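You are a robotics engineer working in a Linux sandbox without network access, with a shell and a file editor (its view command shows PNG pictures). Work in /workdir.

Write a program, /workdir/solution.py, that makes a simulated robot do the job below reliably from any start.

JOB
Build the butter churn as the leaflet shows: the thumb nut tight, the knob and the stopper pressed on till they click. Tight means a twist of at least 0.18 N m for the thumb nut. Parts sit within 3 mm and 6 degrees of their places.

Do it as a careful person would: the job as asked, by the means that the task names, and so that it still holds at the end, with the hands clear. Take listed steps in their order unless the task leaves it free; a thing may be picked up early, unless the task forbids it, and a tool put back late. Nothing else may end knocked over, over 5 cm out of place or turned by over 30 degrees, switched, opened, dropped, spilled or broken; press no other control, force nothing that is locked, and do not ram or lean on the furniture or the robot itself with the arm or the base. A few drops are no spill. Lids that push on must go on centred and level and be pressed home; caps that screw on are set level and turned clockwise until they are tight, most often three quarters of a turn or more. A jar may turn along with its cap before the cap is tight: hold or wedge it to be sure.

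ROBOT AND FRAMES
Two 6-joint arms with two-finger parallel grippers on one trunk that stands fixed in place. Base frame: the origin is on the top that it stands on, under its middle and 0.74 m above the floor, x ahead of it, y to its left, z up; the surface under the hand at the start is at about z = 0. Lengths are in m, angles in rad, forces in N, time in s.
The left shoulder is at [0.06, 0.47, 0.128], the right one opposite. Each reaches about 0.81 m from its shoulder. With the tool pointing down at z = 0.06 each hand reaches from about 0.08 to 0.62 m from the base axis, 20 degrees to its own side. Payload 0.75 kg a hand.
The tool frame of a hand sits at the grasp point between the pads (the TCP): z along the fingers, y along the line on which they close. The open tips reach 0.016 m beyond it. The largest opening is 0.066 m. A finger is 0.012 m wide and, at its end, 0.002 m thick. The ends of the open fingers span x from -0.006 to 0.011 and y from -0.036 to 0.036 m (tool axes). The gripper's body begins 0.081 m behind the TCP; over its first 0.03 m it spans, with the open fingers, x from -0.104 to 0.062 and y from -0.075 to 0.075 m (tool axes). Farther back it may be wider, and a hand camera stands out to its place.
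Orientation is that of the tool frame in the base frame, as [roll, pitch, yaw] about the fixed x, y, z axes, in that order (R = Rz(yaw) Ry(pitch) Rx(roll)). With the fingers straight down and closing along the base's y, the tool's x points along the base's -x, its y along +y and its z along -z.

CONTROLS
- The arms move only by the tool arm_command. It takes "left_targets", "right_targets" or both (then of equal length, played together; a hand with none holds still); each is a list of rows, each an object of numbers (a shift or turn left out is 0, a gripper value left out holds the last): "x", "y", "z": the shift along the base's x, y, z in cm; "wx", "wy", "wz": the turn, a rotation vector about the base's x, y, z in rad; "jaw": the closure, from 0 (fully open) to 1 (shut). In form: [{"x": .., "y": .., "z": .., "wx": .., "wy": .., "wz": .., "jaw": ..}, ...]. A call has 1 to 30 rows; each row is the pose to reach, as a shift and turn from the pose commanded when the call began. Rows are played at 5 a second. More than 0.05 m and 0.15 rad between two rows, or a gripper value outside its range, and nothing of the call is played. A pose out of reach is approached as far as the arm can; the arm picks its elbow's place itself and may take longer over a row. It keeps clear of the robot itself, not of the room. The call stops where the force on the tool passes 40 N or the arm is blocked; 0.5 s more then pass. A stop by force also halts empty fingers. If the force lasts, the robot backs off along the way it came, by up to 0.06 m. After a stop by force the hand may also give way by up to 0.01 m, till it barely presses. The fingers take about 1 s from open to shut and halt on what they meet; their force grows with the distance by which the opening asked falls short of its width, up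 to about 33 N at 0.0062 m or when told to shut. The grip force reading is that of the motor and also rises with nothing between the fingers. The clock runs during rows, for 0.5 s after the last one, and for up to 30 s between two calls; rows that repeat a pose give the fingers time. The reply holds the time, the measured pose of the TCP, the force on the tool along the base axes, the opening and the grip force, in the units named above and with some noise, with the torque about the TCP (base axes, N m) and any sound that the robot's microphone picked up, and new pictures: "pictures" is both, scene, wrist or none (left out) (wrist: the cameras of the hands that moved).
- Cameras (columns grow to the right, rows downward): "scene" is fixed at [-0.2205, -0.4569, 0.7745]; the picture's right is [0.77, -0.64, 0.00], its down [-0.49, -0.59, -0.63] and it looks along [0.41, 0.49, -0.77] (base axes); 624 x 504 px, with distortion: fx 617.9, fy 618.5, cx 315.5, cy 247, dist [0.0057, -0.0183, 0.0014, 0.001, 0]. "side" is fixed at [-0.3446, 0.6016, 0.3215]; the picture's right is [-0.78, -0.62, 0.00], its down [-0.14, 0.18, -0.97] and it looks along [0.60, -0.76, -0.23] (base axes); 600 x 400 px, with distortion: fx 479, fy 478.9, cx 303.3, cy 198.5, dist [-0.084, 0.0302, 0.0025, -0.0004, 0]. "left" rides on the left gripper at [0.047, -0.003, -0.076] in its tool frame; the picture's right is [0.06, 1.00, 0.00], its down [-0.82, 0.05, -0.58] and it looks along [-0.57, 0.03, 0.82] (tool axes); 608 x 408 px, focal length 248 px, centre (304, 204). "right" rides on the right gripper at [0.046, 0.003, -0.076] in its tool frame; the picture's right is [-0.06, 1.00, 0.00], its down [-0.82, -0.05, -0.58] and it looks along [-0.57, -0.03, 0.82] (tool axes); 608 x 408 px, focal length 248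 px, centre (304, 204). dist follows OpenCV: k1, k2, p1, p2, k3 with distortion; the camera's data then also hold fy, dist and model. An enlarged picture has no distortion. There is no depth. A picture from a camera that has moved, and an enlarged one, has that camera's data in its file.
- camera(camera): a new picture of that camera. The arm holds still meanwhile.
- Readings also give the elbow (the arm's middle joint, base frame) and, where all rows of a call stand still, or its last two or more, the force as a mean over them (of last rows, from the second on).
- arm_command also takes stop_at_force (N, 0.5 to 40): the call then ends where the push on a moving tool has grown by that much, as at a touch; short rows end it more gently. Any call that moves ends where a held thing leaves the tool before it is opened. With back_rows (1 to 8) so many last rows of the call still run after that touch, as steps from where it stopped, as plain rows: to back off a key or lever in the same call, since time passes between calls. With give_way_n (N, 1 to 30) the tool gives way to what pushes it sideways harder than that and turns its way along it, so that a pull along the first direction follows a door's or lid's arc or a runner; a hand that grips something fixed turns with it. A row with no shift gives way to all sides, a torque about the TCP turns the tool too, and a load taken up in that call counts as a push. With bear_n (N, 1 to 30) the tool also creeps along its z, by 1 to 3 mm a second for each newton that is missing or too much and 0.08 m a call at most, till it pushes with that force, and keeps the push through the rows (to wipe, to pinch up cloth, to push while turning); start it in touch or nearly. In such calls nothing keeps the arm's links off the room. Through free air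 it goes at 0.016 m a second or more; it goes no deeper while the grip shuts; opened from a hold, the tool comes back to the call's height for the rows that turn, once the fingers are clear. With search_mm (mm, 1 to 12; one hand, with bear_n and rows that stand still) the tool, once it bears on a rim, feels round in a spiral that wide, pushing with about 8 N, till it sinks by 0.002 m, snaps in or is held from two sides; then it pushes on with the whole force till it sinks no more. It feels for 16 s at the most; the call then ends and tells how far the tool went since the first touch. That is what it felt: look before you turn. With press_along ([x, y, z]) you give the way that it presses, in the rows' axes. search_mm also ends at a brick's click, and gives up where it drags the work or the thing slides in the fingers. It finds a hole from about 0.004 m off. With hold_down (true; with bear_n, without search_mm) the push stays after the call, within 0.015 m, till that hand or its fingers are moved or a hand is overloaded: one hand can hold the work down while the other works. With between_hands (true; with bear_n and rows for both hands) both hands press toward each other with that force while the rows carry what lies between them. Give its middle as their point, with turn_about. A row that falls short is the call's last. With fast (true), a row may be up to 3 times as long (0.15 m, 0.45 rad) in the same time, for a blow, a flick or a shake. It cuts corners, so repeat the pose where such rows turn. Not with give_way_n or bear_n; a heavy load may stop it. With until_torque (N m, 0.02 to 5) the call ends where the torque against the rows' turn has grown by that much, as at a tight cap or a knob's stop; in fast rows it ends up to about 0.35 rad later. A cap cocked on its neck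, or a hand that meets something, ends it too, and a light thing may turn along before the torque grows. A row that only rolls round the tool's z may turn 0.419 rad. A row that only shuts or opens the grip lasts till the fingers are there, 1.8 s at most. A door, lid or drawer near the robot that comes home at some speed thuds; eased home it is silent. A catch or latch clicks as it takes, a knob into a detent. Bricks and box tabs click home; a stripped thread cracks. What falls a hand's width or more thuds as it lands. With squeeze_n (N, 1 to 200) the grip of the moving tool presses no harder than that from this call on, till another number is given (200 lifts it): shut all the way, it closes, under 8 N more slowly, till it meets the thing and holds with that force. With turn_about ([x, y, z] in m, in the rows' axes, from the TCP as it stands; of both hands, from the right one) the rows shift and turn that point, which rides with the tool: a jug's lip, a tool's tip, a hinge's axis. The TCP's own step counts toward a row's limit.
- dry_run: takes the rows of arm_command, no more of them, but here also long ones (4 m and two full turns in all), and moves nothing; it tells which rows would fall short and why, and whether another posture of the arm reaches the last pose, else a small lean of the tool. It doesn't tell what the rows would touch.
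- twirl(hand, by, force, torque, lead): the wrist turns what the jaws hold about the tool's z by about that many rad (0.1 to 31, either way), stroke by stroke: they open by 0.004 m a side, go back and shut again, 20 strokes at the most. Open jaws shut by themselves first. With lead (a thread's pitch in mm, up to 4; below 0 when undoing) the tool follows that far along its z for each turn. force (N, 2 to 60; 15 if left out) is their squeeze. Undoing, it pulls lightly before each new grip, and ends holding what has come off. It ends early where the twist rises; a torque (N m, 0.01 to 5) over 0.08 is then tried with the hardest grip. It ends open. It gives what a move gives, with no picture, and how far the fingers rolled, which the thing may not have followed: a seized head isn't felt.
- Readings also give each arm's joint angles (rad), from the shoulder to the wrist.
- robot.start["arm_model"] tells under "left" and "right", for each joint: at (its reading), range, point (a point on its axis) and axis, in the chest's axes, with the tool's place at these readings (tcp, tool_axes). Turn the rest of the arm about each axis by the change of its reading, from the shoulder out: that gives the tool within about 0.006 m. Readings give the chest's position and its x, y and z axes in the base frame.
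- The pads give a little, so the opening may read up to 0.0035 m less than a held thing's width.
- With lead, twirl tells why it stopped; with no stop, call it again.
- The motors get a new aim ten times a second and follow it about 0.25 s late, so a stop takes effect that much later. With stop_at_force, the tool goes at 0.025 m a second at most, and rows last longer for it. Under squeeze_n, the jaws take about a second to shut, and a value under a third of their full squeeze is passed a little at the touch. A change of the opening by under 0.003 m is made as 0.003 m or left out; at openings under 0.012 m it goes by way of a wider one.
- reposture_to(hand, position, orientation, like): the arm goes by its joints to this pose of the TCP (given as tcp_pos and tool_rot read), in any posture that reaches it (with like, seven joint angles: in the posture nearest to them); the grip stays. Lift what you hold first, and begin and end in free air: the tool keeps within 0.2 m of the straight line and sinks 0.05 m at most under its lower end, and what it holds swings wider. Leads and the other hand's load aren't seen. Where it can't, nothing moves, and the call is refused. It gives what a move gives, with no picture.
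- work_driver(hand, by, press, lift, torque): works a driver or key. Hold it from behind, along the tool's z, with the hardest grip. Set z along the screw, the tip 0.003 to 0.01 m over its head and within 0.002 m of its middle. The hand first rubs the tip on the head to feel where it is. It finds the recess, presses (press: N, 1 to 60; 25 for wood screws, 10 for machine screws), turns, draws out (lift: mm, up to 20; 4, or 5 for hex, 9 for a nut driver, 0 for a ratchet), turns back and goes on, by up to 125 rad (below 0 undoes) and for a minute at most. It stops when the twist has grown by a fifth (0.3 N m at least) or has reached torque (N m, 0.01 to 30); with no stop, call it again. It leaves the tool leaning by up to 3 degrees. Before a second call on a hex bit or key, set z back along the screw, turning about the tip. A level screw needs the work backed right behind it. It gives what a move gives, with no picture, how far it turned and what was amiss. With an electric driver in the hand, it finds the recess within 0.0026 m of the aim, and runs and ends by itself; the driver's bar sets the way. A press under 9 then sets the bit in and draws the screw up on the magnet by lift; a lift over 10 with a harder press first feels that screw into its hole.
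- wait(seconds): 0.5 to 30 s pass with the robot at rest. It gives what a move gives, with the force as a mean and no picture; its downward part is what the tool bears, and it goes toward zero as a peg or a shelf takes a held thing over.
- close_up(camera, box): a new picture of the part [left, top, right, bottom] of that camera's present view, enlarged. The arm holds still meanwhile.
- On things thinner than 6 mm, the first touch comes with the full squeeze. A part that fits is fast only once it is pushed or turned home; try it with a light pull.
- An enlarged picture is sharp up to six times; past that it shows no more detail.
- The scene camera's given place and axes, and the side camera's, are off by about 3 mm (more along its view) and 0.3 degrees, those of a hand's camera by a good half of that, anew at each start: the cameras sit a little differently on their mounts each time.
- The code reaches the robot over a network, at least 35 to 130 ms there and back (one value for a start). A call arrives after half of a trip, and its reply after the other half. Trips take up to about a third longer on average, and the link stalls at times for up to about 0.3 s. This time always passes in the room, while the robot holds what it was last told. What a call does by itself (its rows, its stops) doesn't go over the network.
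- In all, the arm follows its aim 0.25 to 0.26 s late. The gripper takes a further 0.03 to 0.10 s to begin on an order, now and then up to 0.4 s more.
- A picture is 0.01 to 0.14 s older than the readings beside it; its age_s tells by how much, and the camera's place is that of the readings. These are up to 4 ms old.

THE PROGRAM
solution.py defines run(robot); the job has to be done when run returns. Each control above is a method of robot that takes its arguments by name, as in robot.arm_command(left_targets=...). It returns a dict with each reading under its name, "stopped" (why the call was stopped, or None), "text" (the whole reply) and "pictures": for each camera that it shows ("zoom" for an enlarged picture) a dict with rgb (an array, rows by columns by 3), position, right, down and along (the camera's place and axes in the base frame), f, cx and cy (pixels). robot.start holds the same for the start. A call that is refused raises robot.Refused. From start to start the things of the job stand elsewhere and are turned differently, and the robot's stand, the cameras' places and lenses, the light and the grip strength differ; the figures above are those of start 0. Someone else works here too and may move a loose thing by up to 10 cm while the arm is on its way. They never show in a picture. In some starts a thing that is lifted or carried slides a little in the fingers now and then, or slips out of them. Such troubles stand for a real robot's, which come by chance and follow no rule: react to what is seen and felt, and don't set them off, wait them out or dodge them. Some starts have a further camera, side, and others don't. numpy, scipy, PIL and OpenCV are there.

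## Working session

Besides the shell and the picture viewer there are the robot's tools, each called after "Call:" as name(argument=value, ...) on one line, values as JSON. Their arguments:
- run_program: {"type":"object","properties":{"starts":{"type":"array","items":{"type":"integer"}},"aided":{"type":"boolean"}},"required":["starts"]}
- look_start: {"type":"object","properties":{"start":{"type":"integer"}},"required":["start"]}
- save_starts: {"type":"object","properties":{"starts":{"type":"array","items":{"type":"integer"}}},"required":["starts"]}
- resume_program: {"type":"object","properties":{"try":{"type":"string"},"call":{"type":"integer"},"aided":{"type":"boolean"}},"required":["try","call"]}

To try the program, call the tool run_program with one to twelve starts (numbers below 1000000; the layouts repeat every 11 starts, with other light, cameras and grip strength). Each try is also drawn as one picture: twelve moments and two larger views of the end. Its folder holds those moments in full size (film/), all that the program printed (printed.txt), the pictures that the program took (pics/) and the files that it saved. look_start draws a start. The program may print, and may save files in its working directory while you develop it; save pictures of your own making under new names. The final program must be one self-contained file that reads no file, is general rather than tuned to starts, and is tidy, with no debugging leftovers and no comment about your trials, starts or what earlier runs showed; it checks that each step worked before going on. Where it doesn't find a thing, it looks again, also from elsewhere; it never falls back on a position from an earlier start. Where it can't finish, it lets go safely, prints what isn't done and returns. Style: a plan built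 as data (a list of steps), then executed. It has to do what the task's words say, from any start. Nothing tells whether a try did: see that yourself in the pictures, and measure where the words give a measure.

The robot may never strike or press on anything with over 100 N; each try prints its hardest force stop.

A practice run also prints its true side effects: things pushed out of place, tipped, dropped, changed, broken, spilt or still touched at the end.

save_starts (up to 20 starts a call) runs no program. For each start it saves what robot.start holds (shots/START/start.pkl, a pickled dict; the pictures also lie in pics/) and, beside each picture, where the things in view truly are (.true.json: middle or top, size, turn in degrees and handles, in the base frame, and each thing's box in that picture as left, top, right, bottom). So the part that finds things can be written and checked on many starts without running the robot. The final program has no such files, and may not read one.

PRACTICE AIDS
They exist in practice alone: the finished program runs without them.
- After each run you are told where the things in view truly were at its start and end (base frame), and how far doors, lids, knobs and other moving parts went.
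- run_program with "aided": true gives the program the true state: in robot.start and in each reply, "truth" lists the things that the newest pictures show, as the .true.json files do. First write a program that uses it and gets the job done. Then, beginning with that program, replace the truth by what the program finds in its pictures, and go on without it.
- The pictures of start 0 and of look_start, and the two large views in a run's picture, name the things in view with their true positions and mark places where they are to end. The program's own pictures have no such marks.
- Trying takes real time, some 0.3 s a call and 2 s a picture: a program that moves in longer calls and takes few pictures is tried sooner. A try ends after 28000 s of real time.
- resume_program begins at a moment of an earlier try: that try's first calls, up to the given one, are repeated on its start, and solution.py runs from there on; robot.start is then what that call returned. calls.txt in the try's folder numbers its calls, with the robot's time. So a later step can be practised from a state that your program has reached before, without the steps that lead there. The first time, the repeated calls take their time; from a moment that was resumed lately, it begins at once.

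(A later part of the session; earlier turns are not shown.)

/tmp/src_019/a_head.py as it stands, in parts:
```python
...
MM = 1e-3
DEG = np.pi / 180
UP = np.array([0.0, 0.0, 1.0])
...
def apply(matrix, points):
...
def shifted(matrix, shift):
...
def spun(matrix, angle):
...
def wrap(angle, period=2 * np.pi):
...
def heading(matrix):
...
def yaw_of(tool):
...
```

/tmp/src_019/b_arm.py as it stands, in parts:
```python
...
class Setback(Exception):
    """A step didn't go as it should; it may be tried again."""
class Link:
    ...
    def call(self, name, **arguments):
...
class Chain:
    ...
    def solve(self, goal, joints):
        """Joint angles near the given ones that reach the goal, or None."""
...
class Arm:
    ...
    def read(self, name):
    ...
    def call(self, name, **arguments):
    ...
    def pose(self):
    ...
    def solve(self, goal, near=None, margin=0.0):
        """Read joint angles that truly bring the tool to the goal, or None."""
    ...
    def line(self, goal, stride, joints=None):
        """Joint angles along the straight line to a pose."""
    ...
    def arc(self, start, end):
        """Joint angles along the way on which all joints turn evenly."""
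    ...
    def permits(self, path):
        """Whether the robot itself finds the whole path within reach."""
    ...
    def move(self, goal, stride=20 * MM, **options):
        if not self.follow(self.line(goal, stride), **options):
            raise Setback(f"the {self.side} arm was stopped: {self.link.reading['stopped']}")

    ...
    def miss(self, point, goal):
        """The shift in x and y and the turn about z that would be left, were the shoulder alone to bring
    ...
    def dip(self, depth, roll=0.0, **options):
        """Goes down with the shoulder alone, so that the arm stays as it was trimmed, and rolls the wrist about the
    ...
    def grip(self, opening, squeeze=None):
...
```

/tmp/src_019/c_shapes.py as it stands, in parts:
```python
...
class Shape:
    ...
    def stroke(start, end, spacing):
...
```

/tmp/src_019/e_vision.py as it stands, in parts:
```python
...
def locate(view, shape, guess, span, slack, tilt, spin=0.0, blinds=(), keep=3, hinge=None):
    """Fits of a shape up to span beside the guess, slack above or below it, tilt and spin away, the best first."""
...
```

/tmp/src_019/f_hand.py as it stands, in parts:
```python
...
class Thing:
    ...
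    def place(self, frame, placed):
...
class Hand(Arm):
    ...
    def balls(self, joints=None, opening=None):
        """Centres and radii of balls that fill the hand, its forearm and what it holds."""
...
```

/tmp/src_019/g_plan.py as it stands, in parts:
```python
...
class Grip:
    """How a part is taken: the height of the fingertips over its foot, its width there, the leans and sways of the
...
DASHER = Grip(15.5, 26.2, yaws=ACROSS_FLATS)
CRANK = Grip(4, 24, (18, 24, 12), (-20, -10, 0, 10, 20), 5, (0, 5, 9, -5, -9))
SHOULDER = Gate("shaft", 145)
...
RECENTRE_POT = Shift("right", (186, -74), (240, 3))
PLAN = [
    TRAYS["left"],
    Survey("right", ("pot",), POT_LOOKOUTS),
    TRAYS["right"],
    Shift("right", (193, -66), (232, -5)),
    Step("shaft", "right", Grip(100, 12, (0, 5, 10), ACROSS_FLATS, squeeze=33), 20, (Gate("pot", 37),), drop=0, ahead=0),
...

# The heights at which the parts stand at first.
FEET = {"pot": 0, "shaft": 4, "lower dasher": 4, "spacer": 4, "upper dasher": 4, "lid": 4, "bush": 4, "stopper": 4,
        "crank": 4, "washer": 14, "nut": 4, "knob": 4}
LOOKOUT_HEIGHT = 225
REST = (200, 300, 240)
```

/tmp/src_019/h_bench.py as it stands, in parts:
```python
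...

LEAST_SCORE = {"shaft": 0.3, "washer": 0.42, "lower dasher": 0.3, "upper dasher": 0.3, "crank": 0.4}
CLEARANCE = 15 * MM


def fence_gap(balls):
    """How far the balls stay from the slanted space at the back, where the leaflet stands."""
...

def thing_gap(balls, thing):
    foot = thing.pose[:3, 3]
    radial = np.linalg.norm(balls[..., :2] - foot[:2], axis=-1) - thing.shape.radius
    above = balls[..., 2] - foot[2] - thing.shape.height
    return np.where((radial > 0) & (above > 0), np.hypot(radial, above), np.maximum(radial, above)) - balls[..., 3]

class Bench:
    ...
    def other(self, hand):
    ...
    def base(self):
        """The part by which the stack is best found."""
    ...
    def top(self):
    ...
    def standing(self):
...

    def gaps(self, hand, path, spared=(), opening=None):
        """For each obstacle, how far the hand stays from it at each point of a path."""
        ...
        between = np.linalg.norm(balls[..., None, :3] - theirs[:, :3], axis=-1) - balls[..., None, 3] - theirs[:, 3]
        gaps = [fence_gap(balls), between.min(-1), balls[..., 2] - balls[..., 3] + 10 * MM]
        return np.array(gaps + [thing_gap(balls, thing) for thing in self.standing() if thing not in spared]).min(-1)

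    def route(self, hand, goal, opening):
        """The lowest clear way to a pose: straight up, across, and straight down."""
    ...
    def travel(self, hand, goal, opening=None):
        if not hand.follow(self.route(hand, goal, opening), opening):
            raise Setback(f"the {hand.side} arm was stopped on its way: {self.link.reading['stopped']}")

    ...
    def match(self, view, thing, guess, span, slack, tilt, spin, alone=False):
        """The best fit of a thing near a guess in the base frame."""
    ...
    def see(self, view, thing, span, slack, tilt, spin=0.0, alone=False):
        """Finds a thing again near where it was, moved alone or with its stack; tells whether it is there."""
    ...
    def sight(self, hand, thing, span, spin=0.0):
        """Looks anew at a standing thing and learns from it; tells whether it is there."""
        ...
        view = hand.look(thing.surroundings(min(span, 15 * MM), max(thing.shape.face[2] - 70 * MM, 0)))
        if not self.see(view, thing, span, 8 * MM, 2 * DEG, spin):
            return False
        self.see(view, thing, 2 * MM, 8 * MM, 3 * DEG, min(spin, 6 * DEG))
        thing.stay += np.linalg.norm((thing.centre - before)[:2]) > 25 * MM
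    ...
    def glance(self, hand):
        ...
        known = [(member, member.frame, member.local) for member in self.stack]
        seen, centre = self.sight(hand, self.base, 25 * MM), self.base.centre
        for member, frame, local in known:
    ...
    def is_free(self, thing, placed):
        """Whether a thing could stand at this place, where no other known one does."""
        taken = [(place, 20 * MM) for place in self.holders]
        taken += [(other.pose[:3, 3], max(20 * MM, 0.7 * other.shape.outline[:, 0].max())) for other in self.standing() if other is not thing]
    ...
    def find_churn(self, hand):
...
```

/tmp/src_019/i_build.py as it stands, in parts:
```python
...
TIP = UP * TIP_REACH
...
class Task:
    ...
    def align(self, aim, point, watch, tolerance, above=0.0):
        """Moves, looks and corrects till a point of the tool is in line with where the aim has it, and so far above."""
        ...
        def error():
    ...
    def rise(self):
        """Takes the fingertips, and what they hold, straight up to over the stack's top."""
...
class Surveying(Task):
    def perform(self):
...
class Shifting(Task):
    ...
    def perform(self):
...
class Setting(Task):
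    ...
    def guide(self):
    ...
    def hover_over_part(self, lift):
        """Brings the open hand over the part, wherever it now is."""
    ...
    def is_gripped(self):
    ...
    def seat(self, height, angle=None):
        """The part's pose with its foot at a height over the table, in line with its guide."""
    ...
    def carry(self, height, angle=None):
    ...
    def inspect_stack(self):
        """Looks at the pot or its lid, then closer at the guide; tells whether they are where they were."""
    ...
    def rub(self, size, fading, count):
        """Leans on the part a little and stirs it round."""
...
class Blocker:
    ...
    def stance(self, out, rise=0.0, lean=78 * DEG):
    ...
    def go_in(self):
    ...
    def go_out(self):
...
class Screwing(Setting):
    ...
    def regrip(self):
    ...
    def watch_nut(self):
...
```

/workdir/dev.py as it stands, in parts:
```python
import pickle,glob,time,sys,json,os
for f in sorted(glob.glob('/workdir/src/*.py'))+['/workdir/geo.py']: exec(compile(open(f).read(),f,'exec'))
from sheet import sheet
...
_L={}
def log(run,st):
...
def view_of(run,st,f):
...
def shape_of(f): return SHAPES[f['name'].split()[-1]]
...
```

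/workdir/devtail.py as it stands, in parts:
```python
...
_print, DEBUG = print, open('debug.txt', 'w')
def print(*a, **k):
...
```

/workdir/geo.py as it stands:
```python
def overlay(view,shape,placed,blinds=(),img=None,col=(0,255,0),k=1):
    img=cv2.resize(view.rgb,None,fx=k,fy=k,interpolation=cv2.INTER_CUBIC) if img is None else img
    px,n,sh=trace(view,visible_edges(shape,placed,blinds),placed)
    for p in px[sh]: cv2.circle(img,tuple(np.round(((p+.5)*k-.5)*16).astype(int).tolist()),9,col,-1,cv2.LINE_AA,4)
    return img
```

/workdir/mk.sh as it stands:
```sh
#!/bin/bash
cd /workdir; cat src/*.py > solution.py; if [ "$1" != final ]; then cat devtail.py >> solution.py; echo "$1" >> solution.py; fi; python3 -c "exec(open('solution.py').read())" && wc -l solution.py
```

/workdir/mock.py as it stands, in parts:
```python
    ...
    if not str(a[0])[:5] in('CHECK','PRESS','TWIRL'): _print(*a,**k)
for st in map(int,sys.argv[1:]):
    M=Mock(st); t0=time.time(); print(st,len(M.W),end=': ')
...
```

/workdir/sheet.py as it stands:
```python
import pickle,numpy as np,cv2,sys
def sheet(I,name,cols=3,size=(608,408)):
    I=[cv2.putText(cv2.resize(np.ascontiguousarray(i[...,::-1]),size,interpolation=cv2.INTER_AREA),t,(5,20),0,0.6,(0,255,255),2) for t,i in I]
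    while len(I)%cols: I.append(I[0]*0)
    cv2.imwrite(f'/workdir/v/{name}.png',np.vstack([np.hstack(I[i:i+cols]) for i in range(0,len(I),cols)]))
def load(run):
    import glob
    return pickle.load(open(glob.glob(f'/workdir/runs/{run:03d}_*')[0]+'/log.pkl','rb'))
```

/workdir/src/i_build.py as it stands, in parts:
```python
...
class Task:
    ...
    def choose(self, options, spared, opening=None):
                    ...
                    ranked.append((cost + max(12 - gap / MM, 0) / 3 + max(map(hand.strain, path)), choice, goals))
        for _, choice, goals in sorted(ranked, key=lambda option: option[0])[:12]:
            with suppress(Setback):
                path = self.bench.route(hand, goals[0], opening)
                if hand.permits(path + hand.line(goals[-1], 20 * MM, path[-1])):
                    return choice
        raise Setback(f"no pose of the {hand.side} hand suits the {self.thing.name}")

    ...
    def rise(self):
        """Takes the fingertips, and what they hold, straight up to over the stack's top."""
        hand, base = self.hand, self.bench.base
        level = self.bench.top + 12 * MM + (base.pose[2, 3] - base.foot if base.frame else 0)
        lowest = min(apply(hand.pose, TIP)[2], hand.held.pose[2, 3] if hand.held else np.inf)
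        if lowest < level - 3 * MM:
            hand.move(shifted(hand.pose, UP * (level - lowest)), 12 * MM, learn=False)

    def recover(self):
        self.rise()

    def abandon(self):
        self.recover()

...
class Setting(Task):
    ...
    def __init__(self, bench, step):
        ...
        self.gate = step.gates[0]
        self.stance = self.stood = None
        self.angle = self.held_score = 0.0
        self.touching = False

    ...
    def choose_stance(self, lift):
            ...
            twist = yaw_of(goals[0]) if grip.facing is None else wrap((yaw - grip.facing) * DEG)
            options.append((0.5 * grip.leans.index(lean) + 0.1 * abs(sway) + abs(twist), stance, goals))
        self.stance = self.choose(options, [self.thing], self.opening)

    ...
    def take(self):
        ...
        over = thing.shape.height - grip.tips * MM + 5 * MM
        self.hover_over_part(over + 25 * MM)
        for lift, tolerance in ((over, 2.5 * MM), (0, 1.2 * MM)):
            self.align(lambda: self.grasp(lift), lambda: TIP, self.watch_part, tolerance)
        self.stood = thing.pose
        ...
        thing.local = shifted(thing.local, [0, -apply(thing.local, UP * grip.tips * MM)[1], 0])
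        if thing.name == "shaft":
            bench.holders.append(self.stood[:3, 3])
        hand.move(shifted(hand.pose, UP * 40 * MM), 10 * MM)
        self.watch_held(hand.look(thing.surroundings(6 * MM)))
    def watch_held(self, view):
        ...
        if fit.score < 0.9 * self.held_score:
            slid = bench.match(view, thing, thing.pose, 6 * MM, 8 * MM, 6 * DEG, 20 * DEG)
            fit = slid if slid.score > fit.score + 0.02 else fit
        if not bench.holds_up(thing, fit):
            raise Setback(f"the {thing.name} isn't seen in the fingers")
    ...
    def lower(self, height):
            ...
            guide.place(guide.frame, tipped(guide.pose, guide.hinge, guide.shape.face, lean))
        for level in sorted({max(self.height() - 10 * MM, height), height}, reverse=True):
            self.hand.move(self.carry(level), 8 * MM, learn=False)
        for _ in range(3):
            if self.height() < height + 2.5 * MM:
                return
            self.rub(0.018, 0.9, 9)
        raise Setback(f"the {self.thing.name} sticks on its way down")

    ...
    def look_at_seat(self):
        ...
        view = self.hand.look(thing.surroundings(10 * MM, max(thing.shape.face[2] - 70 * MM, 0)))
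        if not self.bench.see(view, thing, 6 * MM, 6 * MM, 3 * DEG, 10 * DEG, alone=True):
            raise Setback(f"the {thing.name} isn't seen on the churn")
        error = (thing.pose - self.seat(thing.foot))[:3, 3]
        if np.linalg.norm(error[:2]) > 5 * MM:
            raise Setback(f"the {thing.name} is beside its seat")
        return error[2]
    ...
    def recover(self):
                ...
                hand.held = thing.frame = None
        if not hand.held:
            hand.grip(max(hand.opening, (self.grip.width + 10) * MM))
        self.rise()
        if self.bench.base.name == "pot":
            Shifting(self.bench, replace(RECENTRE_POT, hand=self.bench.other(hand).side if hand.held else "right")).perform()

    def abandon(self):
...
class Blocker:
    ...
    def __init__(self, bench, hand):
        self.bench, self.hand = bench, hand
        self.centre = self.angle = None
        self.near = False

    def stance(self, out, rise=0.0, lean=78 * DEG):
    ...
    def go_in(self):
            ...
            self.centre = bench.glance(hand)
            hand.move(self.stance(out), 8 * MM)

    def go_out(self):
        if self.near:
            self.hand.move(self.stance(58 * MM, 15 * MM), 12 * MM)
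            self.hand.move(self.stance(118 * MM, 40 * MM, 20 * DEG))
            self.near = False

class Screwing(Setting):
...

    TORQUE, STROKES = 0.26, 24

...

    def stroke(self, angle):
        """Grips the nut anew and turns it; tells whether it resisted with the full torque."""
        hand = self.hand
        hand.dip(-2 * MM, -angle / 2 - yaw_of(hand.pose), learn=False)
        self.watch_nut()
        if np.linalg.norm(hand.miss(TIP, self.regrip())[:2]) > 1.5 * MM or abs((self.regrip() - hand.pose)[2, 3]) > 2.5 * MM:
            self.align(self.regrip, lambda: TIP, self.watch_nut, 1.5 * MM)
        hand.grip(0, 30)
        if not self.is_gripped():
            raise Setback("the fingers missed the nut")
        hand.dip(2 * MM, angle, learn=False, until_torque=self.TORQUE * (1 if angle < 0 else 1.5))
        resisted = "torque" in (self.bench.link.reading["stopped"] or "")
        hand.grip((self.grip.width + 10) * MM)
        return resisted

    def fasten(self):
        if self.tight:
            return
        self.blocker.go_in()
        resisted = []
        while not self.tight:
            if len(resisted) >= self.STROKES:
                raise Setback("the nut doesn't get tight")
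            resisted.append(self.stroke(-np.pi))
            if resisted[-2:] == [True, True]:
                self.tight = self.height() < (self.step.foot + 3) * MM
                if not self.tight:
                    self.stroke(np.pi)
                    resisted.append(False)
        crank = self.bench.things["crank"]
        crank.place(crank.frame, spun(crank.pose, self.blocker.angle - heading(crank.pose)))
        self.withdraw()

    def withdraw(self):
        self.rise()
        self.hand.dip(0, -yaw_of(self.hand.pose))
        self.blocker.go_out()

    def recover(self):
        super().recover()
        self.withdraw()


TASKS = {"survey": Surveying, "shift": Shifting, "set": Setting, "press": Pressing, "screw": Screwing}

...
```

```bash
cd /workdir && python3 - <<'EOF'
import re
def sub(path, old, new, count=1):
    s = open(path).read()
    assert s.count(old) >= 1, (path, old)
    assert count != 1 or s.count(old) == 1, (path, old, s.count(old))
    open(path, 'w').write(s.replace(old, new))
H, B, P, A = 'src/h_bench.py', 'src/i_build.py', 'src/g_plan.py', 'src/b_arm.py'
# arm
sub(A, '''            raise Setback(f"the {self.side} arm was stopped: {self.link.reading['stopped']}")''',
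       '''            raise self.fell_short()

    def fell_short(self):
        return Setback(f"the {self.side} arm fell short: {self.link.reading['stopped'] or 'out of reach'}")''')
sub(H, '''            raise Setback(f"the {hand.side} arm was stopped on its way: {self.link.reading['stopped']}")''', '''            raise hand.fell_short()''')
# plan
sub(P, 'CRANK = Grip(4, 24, (18, 24, 12), ', 'CRANK = Grip(4, 24, (18, 24, 12, 6, 0), ')
sub(P, '''# The heights at which the parts stand at first.
''', '''# The heights at which the parts stand at first, and the radius and height of the holders that some stand on.
''')
sub(P, '''LOOKOUT_HEIGHT = 225''', '''HOLDERS = {"shaft": (17, 22), "washer": (8, 17)}
LOOKOUT_HEIGHT = 225''')
# bench
sub(H, '''"crank": 0.4}''', '''"lid": 0.35, "crank": 0.4}''')
sub(H, '''CLEARANCE = 15 * MM
''', '''CLEARANCE = 15 * MM
SIDE_ROOM = 575 * MM
''')
sub(H, '''def thing_gap(balls, thing):
    foot = thing.pose[:3, 3]
    radial = np.linalg.norm(balls[..., :2] - foot[:2], axis=-1) - thing.shape.radius
    above = balls[..., 2] - foot[2] - thing.shape.height
''', '''def column_gap(balls, top, radius):
    radial = np.linalg.norm(balls[..., :2] - top[:2], axis=-1) - radius
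    above = balls[..., 2] - top[2]
''')
sub(H, '''    def gaps(self, hand, path''', '''    def columns(self, spared=()):
        """The top and the radius of a column round each thing that stands and each empty holder."""
        return self.holders + [(thing.pose[:3, 3] + UP * thing.shape.height, thing.shape.radius)
                               for thing in self.standing() if thing not in spared]

    def gaps(self, hand, path''')
sub(H, '''        gaps = [fence_gap(balls), between.min(-1), balls[..., 2] - balls[..., 3] + 10 * MM]
        return np.array(gaps + [thing_gap(balls, thing) for thing in self.standing() if thing not in spared]).min(-1)
''', '''        _, y, z, radius = np.moveaxis(balls, -1, 0)
        gaps = [fence_gap(balls), between.min(-1), z - radius + 10 * MM, SIDE_ROOM - np.abs(y) - radius]
        return np.array(gaps + [column_gap(balls, *column) for column in self.columns(spared)]).min(-1)
''')
sub(H, '''        if not self.see(view, thing, span, 8 * MM, 2 * DEG, spin):
            return False
''', '''        if not any(self.see(view, thing, reach, 8 * MM, 2 * DEG, spin) for reach in (span, 8 * MM)):
            return False
''')
sub(H, 'self.sight(hand, self.base, 25 * MM), self.base.centre', 'self.sight(hand, self.base, 30 * MM), self.base.centre')
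sub(H, 'taken = [(place, 20 * MM) for place in self.holders]', 'taken = [(top, 20 * MM) for top, _ in self.holders]')
EOF
python3 - <<'EOF'
import sys
sys.path.insert(0,'/workdir')
import cv2
a=cv2.imread('/workdir/start0/pics/000_right.png'); print(a.shape)
EOF
ls runs/019_start111/film | head -20
```

```text
(408, 608, 3)
00_0s.png
01_39s.png
02_90s.png
03_135s.png
04_216s.png
05_305s.png
06_474s.png
07_642s.png
08_798s.png
09_935s.png
10_1055s.png
11_1111s.png
```

View /workdir/start0/pics/000_right.png

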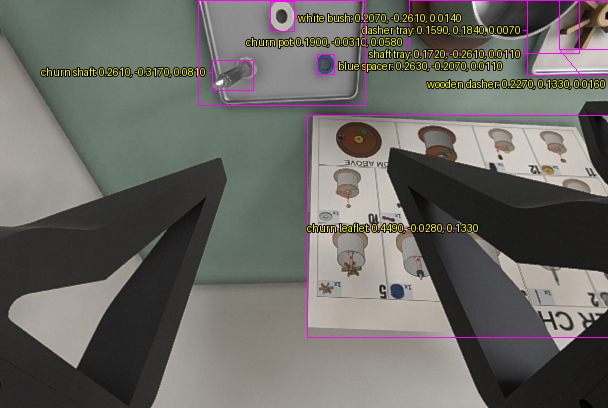

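```bash
cd /workdir && cat > /tmp/ed.py <<'EOF'
def sub(path, old, new, count=1):
    s = open(path).read()
    assert s.count(old) >= 1, (path, old)
    assert count != 1 or s.count(old) == 1, (path, old, s.count(old))
    open(path, 'w').write(s.replace(old, new))
H, B, P, A, F, V, D = ['/workdir/src/' + n + '.py' for n in ('h_bench', 'i_build', 'g_plan', 'b_arm', 'f_hand', 'e_vision', 'd_parts')]
EOF
python3 - <<'EOF'
exec(open('/tmp/ed.py').read())
sub(B, '''        for _, choice, goals in sorted(ranked, key=lambda option: option[0])[:12]:
            with suppress(Setback):
                path = self.bench.route(hand, goals[0], opening)
                if hand.permits(path + hand.line(goals[-1], 20 * MM, path[-1])):
                    return choice
''', '''        for spare, (_, choice, goals) in itertools.product((8 * MM, 0), sorted(ranked, key=lambda option: option[0])[:12]):
            with suppress(Setback):
                path = self.bench.route(hand, goals[0], opening)
                if hand.permits(path + hand.line(shifted(goals[-1], -UP * spare), 20 * MM, path[-1])):
                    return choice
''')
sub(B, '''        """Takes the fingertips, and what they hold, straight up to over the stack's top."""
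        hand, base = self.hand, self.bench.base
        level = self.bench.top + 12 * MM + (base.pose[2, 3] - base.foot if base.frame else 0)
        lowest = min(apply(hand.pose, TIP)[2], hand.held.pose[2, 3] if hand.held else np.inf)
''', '''        """Takes the fingertips, and what they hold, straight up to over all that stands near them."""
        hand, tips = self.hand, apply(self.hand.pose, TIP)
        near = [top[2] for top, radius in self.bench.columns() if np.linalg.norm((top - tips)[:2]) < radius + 60 * MM]
        level = max(near + [40 * MM]) + 12 * MM
        lowest = min(tips[2], hand.held.pose[2, 3] if hand.held else np.inf)
''')
sub(B, '''        self.stance = self.stood = None
''', '''        self.stance = self.stood = None
        self.tried = []
''')
sub(B, '''            options.append((0.5 * grip.leans.index(lean) + 0.1 * abs(sway) + abs(twist), stance, goals))
''', '''            tried = sum(abs(wrap(stance[0] - old, np.pi)) < 25 * DEG for old in self.tried)
            options.append((0.5 * grip.leans.index(lean) + 0.1 * abs(sway) + abs(twist) + 2 * tried, stance, goals))
''')
sub(B, '''        self.hover_over_part(over + 25 * MM)
''', '''        self.hover_over_part(over + 25 * MM)
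        self.tried.append(self.stance[0])
''')
sub(B, '''        if thing.name == "shaft":
            bench.holders.append(self.stood[:3, 3])
''', '''        if thing.name in HOLDERS and self.stood[2, 3] > thing.foot - 5 * MM:
            radius, height = np.array(HOLDERS[thing.name]) * MM
            bench.holders.append((np.r_[self.stood[:2, 3], height], radius))
''')
sub(B, '''            slid = bench.match(view, thing, thing.pose, 6 * MM, 8 * MM, 6 * DEG, 20 * DEG)
            fit = slid if slid.score > fit.score + 0.02 else fit
''', '''            for drop in np.arange(0, min(thing.shape.height - self.grip.tips * MM, 30 * MM), 5 * MM):
                slid = bench.match(view, thing, shifted(thing.pose, -UP * drop), 6 * MM, 8 * MM, 6 * DEG, 20 * DEG)
                fit = slid if slid.score > fit.score + 0.02 else fit
''')
sub(B, '''        for level in sorted({max(self.height() - 10 * MM, height), height}, reverse=True):
            self.hand.move(self.carry(level), 8 * MM, learn=False)
        for _ in range(3):
            if self.height() < height + 2.5 * MM:
                return
            self.rub(0.018, 0.9, 9)
''', '''        for level in (max(self.height() - 10 * MM, height), height):
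            if self.height() > level + 1.5 * MM:
                self.hand.move(self.carry(level), 8 * MM, learn=False)
        for slack in (2.5 * MM, 4 * MM, 5 * MM, 5 * MM):
            if self.height() < height + slack:
                return
            self.hand.dip(3 * MM, learn=False)
            self.rub(0.018, 0.9, 9)
''')
sub(B, '''        if not self.bench.see(view, thing, 6 * MM, 6 * MM, 3 * DEG, 10 * DEG, alone=True):
''', '''        if not self.bench.see(view, thing, 8 * MM, 6 * MM, 3 * DEG, 10 * DEG, alone=True):
''')
sub(B, "if np.linalg.norm(error[:2]) > 5 * MM:\n            raise Setback(f\"the {thing.name} is beside", "if np.linalg.norm(error[:2]) > 8 * MM:\n            raise Setback(f\"the {thing.name} is beside")
sub(B, '''    def recover(self):
        hand, thing = self.hand, self.thing
        if hand.held:
            hand.call("wait", seconds=1)
''', '''    def withdraw(self):
        self.rise()

    def recover(self):
        bench, hand, thing = self.bench, self.hand, self.thing
        if hand.held:
            hand.call("wait", seconds=1)
''')
sub(B, '''        if not hand.held:
            hand.grip(max(hand.opening, (self.grip.width + 10) * MM))
        self.rise()
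        if self.bench.base.name == "pot":
            Shifting(self.bench, replace(RECENTRE_POT, hand=self.bench.other(hand).side if hand.held else "right")).perform()
''', '''        if not hand.held and hand.opening > self.grip.width * MM / 2:
            hand.grip(max(hand.opening, (self.grip.width + 10) * MM))
        self.withdraw()
        if bench.base.name == "pot":
            Shifting(bench, replace(RECENTRE_POT, hand=bench.other(hand).side if hand.held else "right")).perform()
        if thing in bench.stack:
            bench.find_churn(hand)
            if thing is not bench.base and self.inspect_stack():
                thing.place(self.guide.frame, self.seat(self.height()))
''')
sub(B, '''        self.centre = self.angle = None
        self.near = False
''', '''        self.centre = self.angle = self.stood = None
        self.near = False
''')
sub(B, '''            hand.move(self.stance(out), 8 * MM)

''', '''            hand.move(self.stance(out), 8 * MM)
        self.stood = np.array(hand.read("tcp_pos"))

    def is_pushed(self):
        return np.linalg.norm((self.hand.read("tcp_pos") - self.stood)[:2]) > 3 * MM

''')
s = open(B).read()
a, b = s.index('    def stroke(self, angle):'), s.index('TASKS = {')
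s = s[:a] + '''    def stroke(self, angle):
        """Grips the nut anew and turns it; tells whether it resisted."""
        hand = self.hand
        hand.dip(-2 * MM, -angle / 2 - yaw_of(hand.pose), learn=False)
        self.watch_nut()
        if np.linalg.norm(hand.miss(TIP, self.regrip())[:2]) > 1.5 * MM or abs((self.regrip() - hand.pose)[2, 3]) > 2.5 * MM:
            self.align(self.regrip, lambda: TIP, self.watch_nut, 1.5 * MM)
        hand.grip(0, 200)
        if not self.is_gripped():
            raise Setback("the fingers missed the nut")
        turned = hand.dip(2 * MM, angle, learn=False, until_torque=self.TORQUE * (1 if angle < 0 else 1.5))
        if not self.is_gripped():
            self.rise()
        hand.grip(self.opening)
        return not turned

    def tighten(self):
        """The nut is tight when it resists, down on the washer, so hard that the blocker gives way, or twice running."""
        stops = 0
        for _ in range(self.STROKES):
            stops = stops + 1 if self.stroke(-np.pi) else 0
            if stops > 1 or stops and self.blocker.is_pushed():
                if self.height() < (self.step.foot + 3) * MM:
                    return
                self.stroke(np.pi)
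                stops = 0
        raise Setback("the nut doesn't get tight")

    def fasten(self):
        hand, crank = self.hand, self.bench.things["crank"]
        if self.tight:
            return
        if np.linalg.norm((self.regrip() - hand.pose)[:3, 3]) > 15 * MM:
            self.bench.travel(hand, shifted(self.regrip(), UP * 25 * MM), self.opening)
            self.align(self.regrip, lambda: TIP, self.watch_nut, 2.5 * MM, 25 * MM)
        self.blocker.go_in()
        self.tighten()
        self.tight = True
        crank.place(crank.frame, spun(crank.pose, self.blocker.angle + 15 * DEG - heading(crank.pose)))
        self.withdraw()

    def withdraw(self):
        self.rise()
        self.hand.dip(0, -yaw_of(self.hand.pose))
        self.blocker.go_out()


''' + s[b:]
s = s.replace("TORQUE, STROKES = 0.26, 24", "TORQUE, STROKES = 0.29, 24")
open(B, 'w').write(s)
EOF
./mk.sh "" && python3 mock.py 0 1 2 3 4 5 6 7 8 9 10 2>&1 | cut -c1-420
```

```text
1941 solution.py
0 12: drag yaw 90 shaft 29/0/0>-0|lower d 28/18/0>60|spacer -60/18/0>1|upper d 28/18/0>60|lid -32/20/0>75 h15|bush -0/18/0>1|stopper 20/18/0>37|crank -71/18/5>-40 h-60|washer -0/18/0>1|nut 40/0/0>-0|knob -0/18/0>1|clock 368 pics 135 cpu 8
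1 12: drag yaw 90 shaft -28/0/0>0|lower d 34/18/0>60|spacer -60/18/0>-2|upper d 34/18/0>60|lid -36/20/0>80 h30|bush 0/18/0>-2|stopper 20/18/0>31|crank -68/18/9>-40 h-60|washer 0/18/0>-2|nut 40/0/0>0|knob 0/18/0>-2|clock 365 pics 135 cpu 8
2 12: shaft -30/0/0>0|lower d 25/18/0>60|spacer -60/18/0>0|upper d 25/18/0>60|lid -45/20/0>80 h30|bush -0/18/0>0|stopper 20/18/0>40|crank -80/18/5>-50 h-60|washer -0/18/0>0|nut -40/0/0>0|knob -20/18/0>-5|clock 358 pics 134 cpu 8
3 12: drag yaw 90 shaft 25/0/0>-0|lower d 29/18/0>60|spacer -60/18/0>5|upper d 29/18/0>60|lid -41/20/0>80 h30|bush 0/18/0>5|stopper 0/18/0>31|crank -75/18/9>-40 h-60|washer 20/18/0>-5|nut 40/0/0>-0|knob 0/18/0>5|clock 366 pics 135 cpu 9
4 12: shaft 28/0/0>0|lower d 31/18/0>60|spacer -60/18/0>2|upper d -29/12/0>60|lid -39/20/0>80 h30|bush -0/18/0>2|stopper 0/18/0>29|crank -72/18/9>-40 h-60|washer -0/18/0>2|nut 40/0/0>0|knob -20/18/0>-3|clock 345 pics 132 cpu 8
5 12: shaft 28/0/0>-0|lower d 30/18/0>60|spacer -80/18/0>-3|upper d -30/12/0>60|lid -40/20/0>80 h30|bush -0/18/0>2|stopper 20/18/0>35|crank -82/18/5>-50 h-60|washer -0/18/0>2|nut -40/0/0>-0|knob -20/18/0>-3|clock 353 pics 132 cpu 8
6 12: shaft -29/0/0>0|lower d 31/18/0>60|spacer -60/18/0>-1|upper d -29/18/0>60|lid -39/20/0>80 h30|bush 0/18/0>-1|stopper 0/18/0>29|crank -69/18/9>-40 h-60|washer -0/18/0>-1|nut 40/0/0>0|knob -20/18/0>-6|clock 345 pics 131 cpu 7
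7 12: shaft 27/0/0>0|lower d 30/18/0>60|spacer -60/18/0>3|upper d 30/12/0>60|lid -40/20/0>80 h30|bush 0/18/0>3|stopper 0/18/0>45|crank -73/18/9>-40 h-60|washer 20/18/0>-7|SETBACK no pose of the right hand suits the nut|SETBACK no pose of the right hand suits the nut|SETBACK no pose of the right hand suits the nut|SETBACK no pose of the right hand suits the nut|SETBACK no pose of the right hand suits the nut|Not done:
clock 254 pics 107 cpu 15
8 12: drag yaw 90 shaft 28/0/0>0|lower d -30/18/0>60|spacer -60/18/0>2|upper d -30/18/0>60|lid -30/20/0>75 h15|bush -0/18/0>2|stopper 0/18/0>30|crank -72/18/9>-40 h-60|washer -0/18/0>2|nut -40/0/0>0|knob -20/18/0>-3|clock 370 pics 135 cpu 8
9 12: shaft -28/0/0>0|lower d 28/18/0>60|spacer -60/18/0>-2|upper d -32/18/0>60|lid -42/20/0>80 h30|bush 0/18/0>-2|stopper 0/18/0>32|crank -68/18/9>-40 h-60|washer 0/18/0>-2|nut 100/0/0>0|knob -20/18/0>-7|clock 365 pics 133 cpu 9
10 12: drag yaw 90 shaft -29/0/0>0|lower d 29/18/0>60|spacer -60/18/0>-1|upper d 29/18/0>60|lid -41/20/0>80 h30|bush 0/18/0>-1|stopper -0/18/0>46|crank -69/18/5>-40 h-60|washer 0/18/0>-1|nut -40/0/0>0|knob -40/18/0>4|clock 367 pics 135 cpu 8
```

```bash
cd /workdir && cat > /tmp/el.py <<'EOF'
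exec(open('/workdir/dev.py').read())
for st in range(100,112):
    L=log(19,st)['log']
    E=[(e['r']['right_elbow'],e['step'],e['n'],e['r'].get('stopped')) for e in L if 'right_elbow' in e['r']]
    m=min(E,key=lambda e:e[0][1]); 
    E2=[(e['r']['left_elbow'],e['step']) for e in L if 'left_elbow' in e['r']]
    print(st,st%11,m, max(E2,key=lambda e:e[0][1]), [(round(min(e[0][1] for e in E if e[1]==s),3)) for s in ('crank','washer','nut') if any(e[1]==s for e in E)])
    _L.clear()
EOF
python3 /tmp/el.py; grep -n "STOP\|SETBACK" runs/019_start111/debug.txt | head -20 | cut -c1-250
```

```text
100 1 ([0.034, -0.552, 0.4209], 'crank', 572, None) ([0.0109, 0.514, 0.427], 'bush') [-0.552, -0.497, -0.506]
101 2 ([0.042, -0.5199, 0.4289], 'crank', 334, None) ([0.013, 0.512, 0.427], 'spacer') [-0.52, -0.485, -0.507]
102 3 ([0.044, -0.5161, 0.4299], 'crank', 436, None) ([0.0129, 0.5121, 0.4271], 'spacer') [-0.516, -0.505, -0.508]
103 4 ([0.043, -0.519, 0.429], 'crank', 429, None) ([0.013, 0.5132, 0.427], 'bush') [-0.519, -0.506, -0.505]
104 5 ([0.0431, -0.5211, 0.4289], 'crank', 381, None) ([0.009, 0.516, 0.4259], 'bush') [-0.521, -0.48, -0.507]
105 6 ([0.037, -0.5361, 0.4259], 'crank', 389, None) ([0.013, 0.513, 0.4269], 'upper dasher') [-0.536, -0.501, -0.509]
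106 7 ([0.0449, -0.5129, 0.4302], 'crank', 364, None) ([0.0089, 0.5181, 0.426], 'bush') [-0.513, -0.503, -0.504]
107 8 ([0.0141, -0.5132, 0.4269], 'stopper', 377, None) ([0.0121, 0.5129, 0.4271], 'bush') [-0.513, -0.489, -0.506]
108 9 ([0.015, -0.5122, 0.428], 'upper dasher', 201, None) ([0.0129, 0.5131, 0.4271], 'spacer') []
109 10 ([0.014, -0.5131, 0.4271], 'lid', 260, None) ([0.0111, 0.517, 0.4261], 'bush') []
110 0 ([0.0151, -0.5119, 0.4282], 'lower dasher', 139, None) ([0.0128, 0.5121, 0.4271], 'spacer') []
111 1 ([0.0299, -0.564, 0.4182], 'crank', 417, 'stopped in row 9 (right hand): the arm was blocked (upper arm on something outside); the commanded pose is now the measured one') ([0.0108, 0.5161, 0.4259], 'bush') [-0.564, -0.495, -0.506]
352:SETBACK crank #414: the right arm was stopped: None
353:   #417 STOPPED stopped in row 9 (right hand): the arm was blocked (upper arm on something outside); the commanded pose is now the measured one
588:   #642 STOPPED stopped in row 24 (right hand): the torque grew by the amount asked; the commanded pose is now the measured one
604:   #655 STOPPED stopped in row 18 (right hand): the held thing left the tool; the commanded pose is now the measured one
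610:SETBACK nut #658: the nut isn't seen on the shaft
620:SETBACK nut #674: the nut isn't seen on the shaft
630:SETBACK nut #689: the nut isn't seen on the shaft
636:SETBACK nut #701: the churn isn't seen from the side
642:SETBACK nut #713: the churn isn't seen from the side
```

```bash
cd /workdir && python3 - <<'EOF'
import cv2,glob,numpy as np
f=sorted(glob.glob('runs/019_start111/pics/*scene.png')); print(f[:8])
g=sorted(glob.glob('runs/019_start111/film/*.png'))
a=cv2.imread(f[1]); b=cv2.imread(g[-4]); print(a.shape,b.shape)
h=400
im=np.hstack([cv2.resize(x,(int(x.shape[1]*h/x.shape[0]),h)) for x in (a,b)])
cv2.imwrite('v/a.png',im)
EOF
```

```text
['runs/019_start111/pics/000_scene.png', 'runs/019_start111/pics/459_scene.png', 'runs/019_start111/pics/714_scene.png', 'runs/019_start111/pics/730_scene.png', 'runs/019_start111/pics/745_scene.png', 'runs/019_start111/pics/757_scene.png', 'runs/019_start111/pics/769_scene.png']
(504, 624, 3) (400, 640, 3)
```

View /workdir/v/a.png

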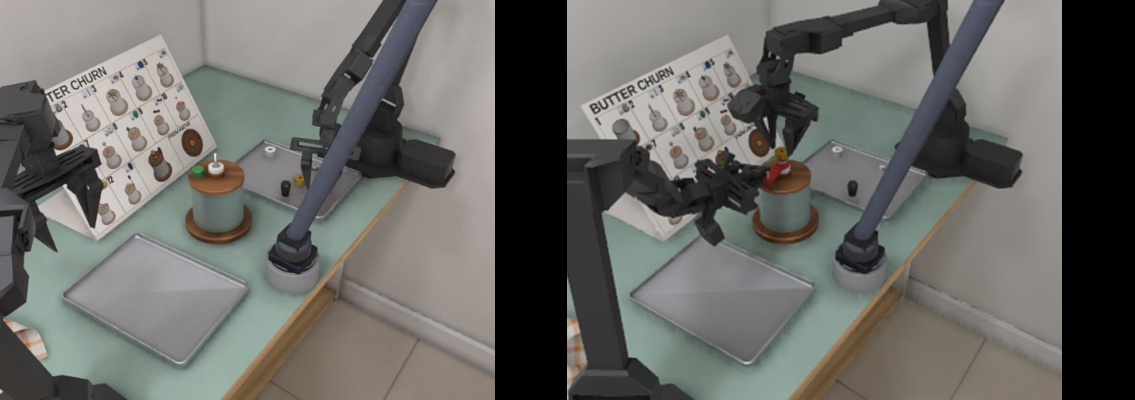

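```bash
cd /workdir && sed 's/^for st in map/_ch=Task.choose\ndef ch(s,options,spared,opening=None):\n    try: return _ch(s,options,spared,opening)\n    except Setback:\n        for cost,choice,goals in options:\n            path=[s.hand.solve(g,margin=0.02) for g in goals]\n            _print(np.round(np.array(choice)\/DEG), goals[-1][:3,3], None if any(p is None for p in path) else (np.round(s.bench.gaps(s.hand,path,spared,opening).min(1)*1e3),path[-1]))\n        raise SystemExit\nTask.choose=ch\nfor st in map/' mock.py > /tmp/mock2.py && python3 /tmp/mock2.py 7 2>&1 | cut -c1-260 | tail -16
```

```text
7 12: shaft 27/0/0>0|lower d 30/18/0>60|spacer -60/18/0>3|upper d 30/12/0>60|lid -40/20/0>80 h30|bush 0/18/0>3|stopper 0/18/0>45|crank -73/18/9>-40 h-60|washer 20/18/0>-7|[-120.    0.    0.] [ 0.14  -0.262  0.026] (array([151., 452.,  18.,  45.,  73.,  44.,  8
[-100.    0.    0.] [ 0.14  -0.262  0.026] (array([148., 452.,  18.,  45.,  74.,  53.,  83., 143., 124., 145., 116.,  97., 138., 168.,  90., 142.,  39.]), array([ 1.203, -0.174,  2.514,  0.   ,  0.801,  2.947]))
[-80.   0.   0.] [ 0.14  -0.262  0.026] (array([148., 452.,  18.,  46.,  80.,  49.,  88., 148., 129., 150., 121., 102., 143., 175.,  95., 147.,  31.]), array([ 1.202, -0.174,  2.513,  0.001,  0.801,  2.597]))
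[-60.   0.   0.] [ 0.14  -0.262  0.026] (array([150., 451.,  18.,  46.,  88.,  40.,  89., 148., 132., 152., 122., 102., 143., 168.,  95., 147.,  22.]), array([ 1.201, -0.173,  2.513,  0.001,  0.801,  2.247]))
[-40.   0.   0.] [ 0.14  -0.262  0.026] (array([146., 448.,  18.,  46.,  89.,  32.,  77., 137., 121., 140., 111.,  91., 132., 158.,  83., 136.,  12.]), array([ 1.201, -0.172,  2.512,  0.001,  0.802,  1.897]))
[-20.   0.   0.] [ 0.14  -0.262  0.026] (array([132., 441.,  18.,  46.,  88.,  27.,  71., 131., 116., 135., 105.,  85., 126., 155.,  78., 130.,   6.]), array([ 1.2  , -0.172,  2.511,  0.001,  0.802,  1.548]))
[0. 0. 0.] [ 0.141 -0.262  0.026] (array([128., 440.,  18.,  46.,  89.,  25.,  74., 133., 118., 137., 108.,  87., 128., 160.,  80., 132.,   4.]), array([ 1.201, -0.171,  2.511,  0.001,  0.802,  1.199]))
[20.  0.  0.] [ 0.14  -0.262  0.026] (array([132., 446.,  18.,  47.,  80.,  28.,  83., 143., 127., 146., 117.,  97., 138., 162.,  90., 142.,   7.]), array([ 1.201, -0.17 ,  2.51 ,  0.001,  0.803,  0.851]))
[40.  0.  0.] [ 0.14  -0.262  0.026] (array([146., 432.,  18.,  47.,  75.,  35.,  62., 121., 109., 127.,  96.,  75., 116., 138.,  68., 120.,  15.]), array([ 1.202, -0.17 ,  2.509,  0.001,  0.803,  0.503]))
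[60.  0.  0.] [ 0.14  -0.262  0.026] (array([150., 415.,  18.,  47.,  73.,  43.,  44., 103.,  94., 110.,  79.,  57.,  98., 125.,  50., 102.,  25.]), array([ 1.203, -0.17 ,  2.509,  0.   ,  0.803,  0.155]))
[80.  0.  0.] [ 0.14  -0.262  0.026] (array([148., 408.,  18.,  47.,  76.,  52.,  42., 100.,  91., 107.,  76.,  54.,  95., 127.,  47.,  99.,  35.]), array([ 1.204, -0.17 ,  2.509, -0.   ,  0.803, -0.193]))
[100.   0.   0.] [ 0.14  -0.262  0.026] (array([148., 413.,  18.,  47.,  83.,  48.,  54., 113., 102., 120.,  89.,  67., 108., 142.,  60., 112.,  27.]), array([ 1.205, -0.17 ,  2.51 , -0.001,  0.803, -0.541]))
[120.   0.   0.] [ 0.14  -0.262  0.026] (array([151., 428.,  18.,  46.,  93.,  39.,  78., 137., 124., 142., 112.,  91., 132., 168.,  84., 136.,  17.]), array([ 1.206, -0.171,  2.51 , -0.001,  0.802, -0.889]))
```

```bash
cd /workdir && python3 - <<'EOF'
s=open('/tmp/mock2.py').read()
s=s.replace("        raise SystemExit","""        hand=s.hand; goal=options[8][2][0]; origin=hand.pose; _print(origin[:3,3],hand.joints)
        for level in (0, 0.08, 0.14, 0.2, 0.24, 0.28, 0.32):
            rise, drop = max(level - origin[2, 3], 0), max(level - goal[2, 3], 0)
            over = hand.solve(shifted(goal, UP * drop))
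            if over is None: _print(level,'none'); continue
            try:
                path = hand.line(shifted(origin, UP * rise), 30 * MM) if rise else [hand.joints]
                path += hand.arc(path[-1], over) + (hand.line(goal, 25 * MM, over) if drop else [])
            except Setback as e: _print(level,e); continue
            g=s.bench.gaps(hand,[hand.joints]+path,opening=opening); _print(level,np.round((g.min(1)-np.minimum(CLEARANCE,g[:,[0,-1]].min(1)))*1e3))
        raise SystemExit""").replace("            _print(np.round(np.array(choice)","            0 and _print(np.round(np.array(choice)")
open('/tmp/mock3.py','w').write(s)
EOF
python3 /tmp/mock3.py 7 2>&1 | cut -c1-260 | tail -9
```

```text
7 12: shaft 27/0/0>0|lower d 30/18/0>60|spacer -60/18/0>3|upper d 30/12/0>60|lid -40/20/0>80 h30|bush 0/18/0>3|stopper 0/18/0>45|crank -73/18/9>-40 h-60|washer 20/18/0>-7|[ 0.21  -0.052  0.201] [1.096 0.387 1.16  0.296 1.735 1.247]
0 [ 90. 189.  43.  32.  79.  36.  -4. -22.  55.  56.  22. -14.  -0.  26. -38.  -8.  15.  12.]
0.08 [ 90. 189.  43.  22.  79.  36.   6. -18.  65.  64.  31.  -5.   6.  30. -30.  -4.  15.  19.]
0.14 [ 90. 189.  43.  -4.  79.  36.  46.  -3. 101.  90.  64.  30.  27.  33.  -3.  11.  15.  19.]
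0.2 [ 90. 189.  43. -15.  79.  36.  54.   1. 103.  90.  65.  34.  27.  33.   1.  13.  15.  19.]
0.24 [ 90. 186.  43. -16.  79.  36.  54.   1. 103.  90.  65.  34.  27.  33.   1.  13.  15.  19.]
0.28 [ 90. 186.  43. -16.  79.  36.  54.   1. 103.  90.  65.  34.  27.  33.   1.  13.  15.  19.]
0.32 the right arm can't reach [ 0.21  -0.052  0.32 ]
```

```bash
cd /workdir && python3 - <<'EOF'
exec(open('/tmp/ed.py').read())
sub(H, "SIDE_ROOM = 575 * MM\n", "SIDE_ROOM = 582 * MM\nLEVELS = np.array([0, 80, 110, 140, 170, 200, 240, 280, 320]) * MM\n")
sub(H, '''        for level in (0, 0.08, 0.14, 0.2, 0.24, 0.28, 0.32):
            rise, drop = max(level - origin[2, 3], 0), max(level - goal[2, 3], 0)
            over = hand.solve(shifted(goal, UP * drop))
            if over is None or level and not rise + drop:
                continue
''', '''        rises, drops = (np.unique(np.maximum(LEVELS - end[2, 3], 0)) for end in (origin, goal))
        for rise, drop in sorted(itertools.product(rises, drops), key=sum):
            over = hand.solve(shifted(goal, UP * drop))
            if over is None:
                continue
''')
EOF
./mk.sh "" && python3 mock.py 0 1 2 3 4 5 6 7 8 9 10 11 12 13 14 15 16 17 18 19 2>&1 | cut -c1-420 | sed 's/|lower d.*|crank/..crank/'
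```

```text
1942 solution.py
0 12: drag yaw 90 shaft 29/0/0>-0..crank -71/18/5>-40 h-60|washer -0/18/0>1|nut -40/0/0>-0|knob -0/18/0>1|clock 368 pics 135 cpu 9
1 12: drag yaw 90 shaft -28/0/0>0..crank -68/18/9>-40 h-60|washer 0/18/0>-2|nut -40/0/0>0|knob 0/18/0>-2|clock 368 pics 135 cpu 10
2 12: shaft -30/0/0>0..crank -80/18/5>-50 h-60|washer -0/18/0>0|nut -40/0/0>0|knob -20/18/0>-5|clock 359 pics 134 cpu 10
3 12: drag yaw 90 shaft 25/0/0>-0..crank -75/18/9>-40 h-60|washer 0/18/0>5|nut 40/0/0>-0|knob 0/18/0>5|clock 367 pics 135 cpu 10
4 12: shaft 28/0/0>0..crank -72/18/9>-40 h-60|washer -0/18/0>2|nut -40/0/0>0|knob -20/18/0>-3|clock 346 pics 132 cpu 9
5 12: shaft 28/0/0>-0..crank -82/18/5>-50 h-60|washer -0/18/0>2|nut -40/0/0>-0|knob -20/18/0>-3|clock 352 pics 132 cpu 9
6 12: shaft -29/0/0>0..crank -69/18/9>-40 h-60|washer -0/18/0>-1|nut -40/0/0>0|knob -20/18/0>-6|clock 346 pics 131 cpu 8
7 12: shaft 27/0/0>0..crank -73/18/5>-40 h-60|washer 0/18/0>3|nut -40/0/0>0|knob -20/18/0>-2|clock 347 pics 132 cpu 9
8 12: drag yaw 90 shaft 28/0/0>0..crank -72/18/9>-40 h-60|washer -0/18/0>2|nut -40/0/0>0|knob -20/18/0>-3|clock 369 pics 135 cpu 10
9 12: shaft -28/0/0>0..crank -68/18/9>-40 h-60|washer 0/18/0>-2|nut -40/0/0>0|knob -20/18/0>-7|clock 358 pics 133 cpu 10
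10 12: drag yaw 90 shaft -29/0/0>0..crank -69/18/5>-40 h-60|washer 0/18/0>-1|nut -40/0/0>0|knob -40/18/0>4|clock 366 pics 135 cpu 11
11 12: drag yaw 90 shaft 29/0/0>-0..crank -71/18/5>-40 h-60|washer 0/18/0>1|nut -40/0/0>0|knob 0/18/0>1|clock 366 pics 135 cpu 10
12 12: drag yaw 90 shaft -28/0/0>0..crank -68/18/9>-40 h-60|washer -0/18/0>-2|nut -40/0/0>0|knob 0/18/0>-2|clock 368 pics 135 cpu 11
13 12: shaft -30/0/0>0..crank -80/18/5>-50 h-60|washer -0/18/0>-0|nut -40/0/0>0|knob -20/18/0>-5|clock 349 pics 132 cpu 11
14 12: drag yaw 90 shaft 25/0/0>0..crank -75/18/9>-40 h-60|washer 0/18/0>5|nut 40/0/0>0|knob 0/18/0>5|clock 376 pics 135 cpu 10
15 12: shaft 28/0/0>-0..crank -72/18/9>-40 h-60|washer -0/18/0>2|nut -40/0/0>-0|knob -20/18/0>-3|clock 349 pics 132 cpu 10
16 12: shaft 28/0/0>0..crank -82/18/5>-50 h-60|washer 0/18/0>2|nut -40/0/0>-0|knob -20/18/0>-3|clock 355 pics 132 cpu 11
17 12: shaft -29/0/0>-0..crank -69/18/5>-40 h-60|washer -0/18/0>-1|nut -40/0/0>-0|knob -20/18/0>-6|clock 349 pics 132 cpu 10
18 12: shaft 27/0/0>-0..crank -73/18/5>-40 h-60|washer -0/18/0>2|nut -40/0/0>-0|knob -20/18/0>-2|clock 356 pics 137 cpu 11
19 12: drag yaw 90 shaft 28/0/0>-0..crank -72/18/9>-40 h-60|washer 0/18/0>2|nut -40/0/0>-0|knob -20/18/0>-3|clock 383 pics 138 cpu 10
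```

```bash
cd /workdir && cat > /tmp/ms.py <<'EOF'
exec(open('/workdir/dev.py').read())
steps={p.part:p for p in PLAN if isinstance(p,Step)}
for st in range(100,112):
    F=[f for f in log(19,st)['fits'] if f['held'] and abs(f['args'][0]-6*MM)<1e-6]
    out=[]
    for f in F:
        sh=shape_of(f); room=min(sh.height-steps[f['name']].grip.tips*MM,30*MM)
        if room<=5*MM: continue
        v=view_of(19,st,f); best=f['score']; at=0; down=f['cam'][:3,:3].T@-UP
        for drop in np.arange(5*MM,room,5*MM):
            fits=locate(v,sh,shifted(f['guess'],down*drop),6*MM,8*MM,6*DEG,20*DEG)
            b=max(fits,key=lambda fit: fit.score*fit.count/(fit.count+15))
            if b.score>best+0.02: best=b.score; at=(round(drop/MM), np.round((f['cam']@b.pose-f['cam']@f['pose'])[:3,3]/MM,1), b.count)
        if at: out.append(f"#{f['n']} {f['name']} {f['score']:.2f}/{f['count']}->{best:.2f} {at}")
    print(st,len(F),out); _L.clear()
EOF
time python3 /tmp/ms.py
```

```text
100 18 ['#413 lid 0.56/203->0.59 (5, array([ 0. , -0.1,  0.1]), 201)']
101 15 []
102 22 ['#451 crank 0.55/272->0.64 (10, array([ 1.2, -2.3, -4.3]), 255)']
103 25 ['#49 shaft 0.26/518->0.53 (20, array([  8.6,   4.7, -16.1]), 545)', '#65 shaft 0.41/326->0.66 (20, array([  3.3,   0.3, -13.7]), 431)', '#73 shaft 0.35/479->0.56 (10, array([  2.7,  -0.5, -11.2]), 538)', '#80 shaft 0.37/452->0.46 (5, array([ -0.9,   0.1, -11.8]), 553)', '#111 shaft 0.39/492->0.56 (10, array([ 1.8,  2.4, -7.3]), 519)', '#474 crank 0.44/296->0.49 (5, array([ 0.3, -1.9, -4.2]), 254)']
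104 15 []
105 17 ['#261 lid 0.47/213->0.49 (5, array([-0.3, -0.4,  0.1]), 233)']
106 18 ['#398 crank 0.54/277->0.59 (5, array([ 0. , -0.8, -1. ]), 267)']
107 18 ['#427 crank 0.54/272->0.57 (5, array([ 0.7, -1.9, -2.8]), 259)']
108 7 []
109 13 []
110 5 []
111 18 []
real	1m28.448s
user	2m13.062s
sys	0m0.872s
```

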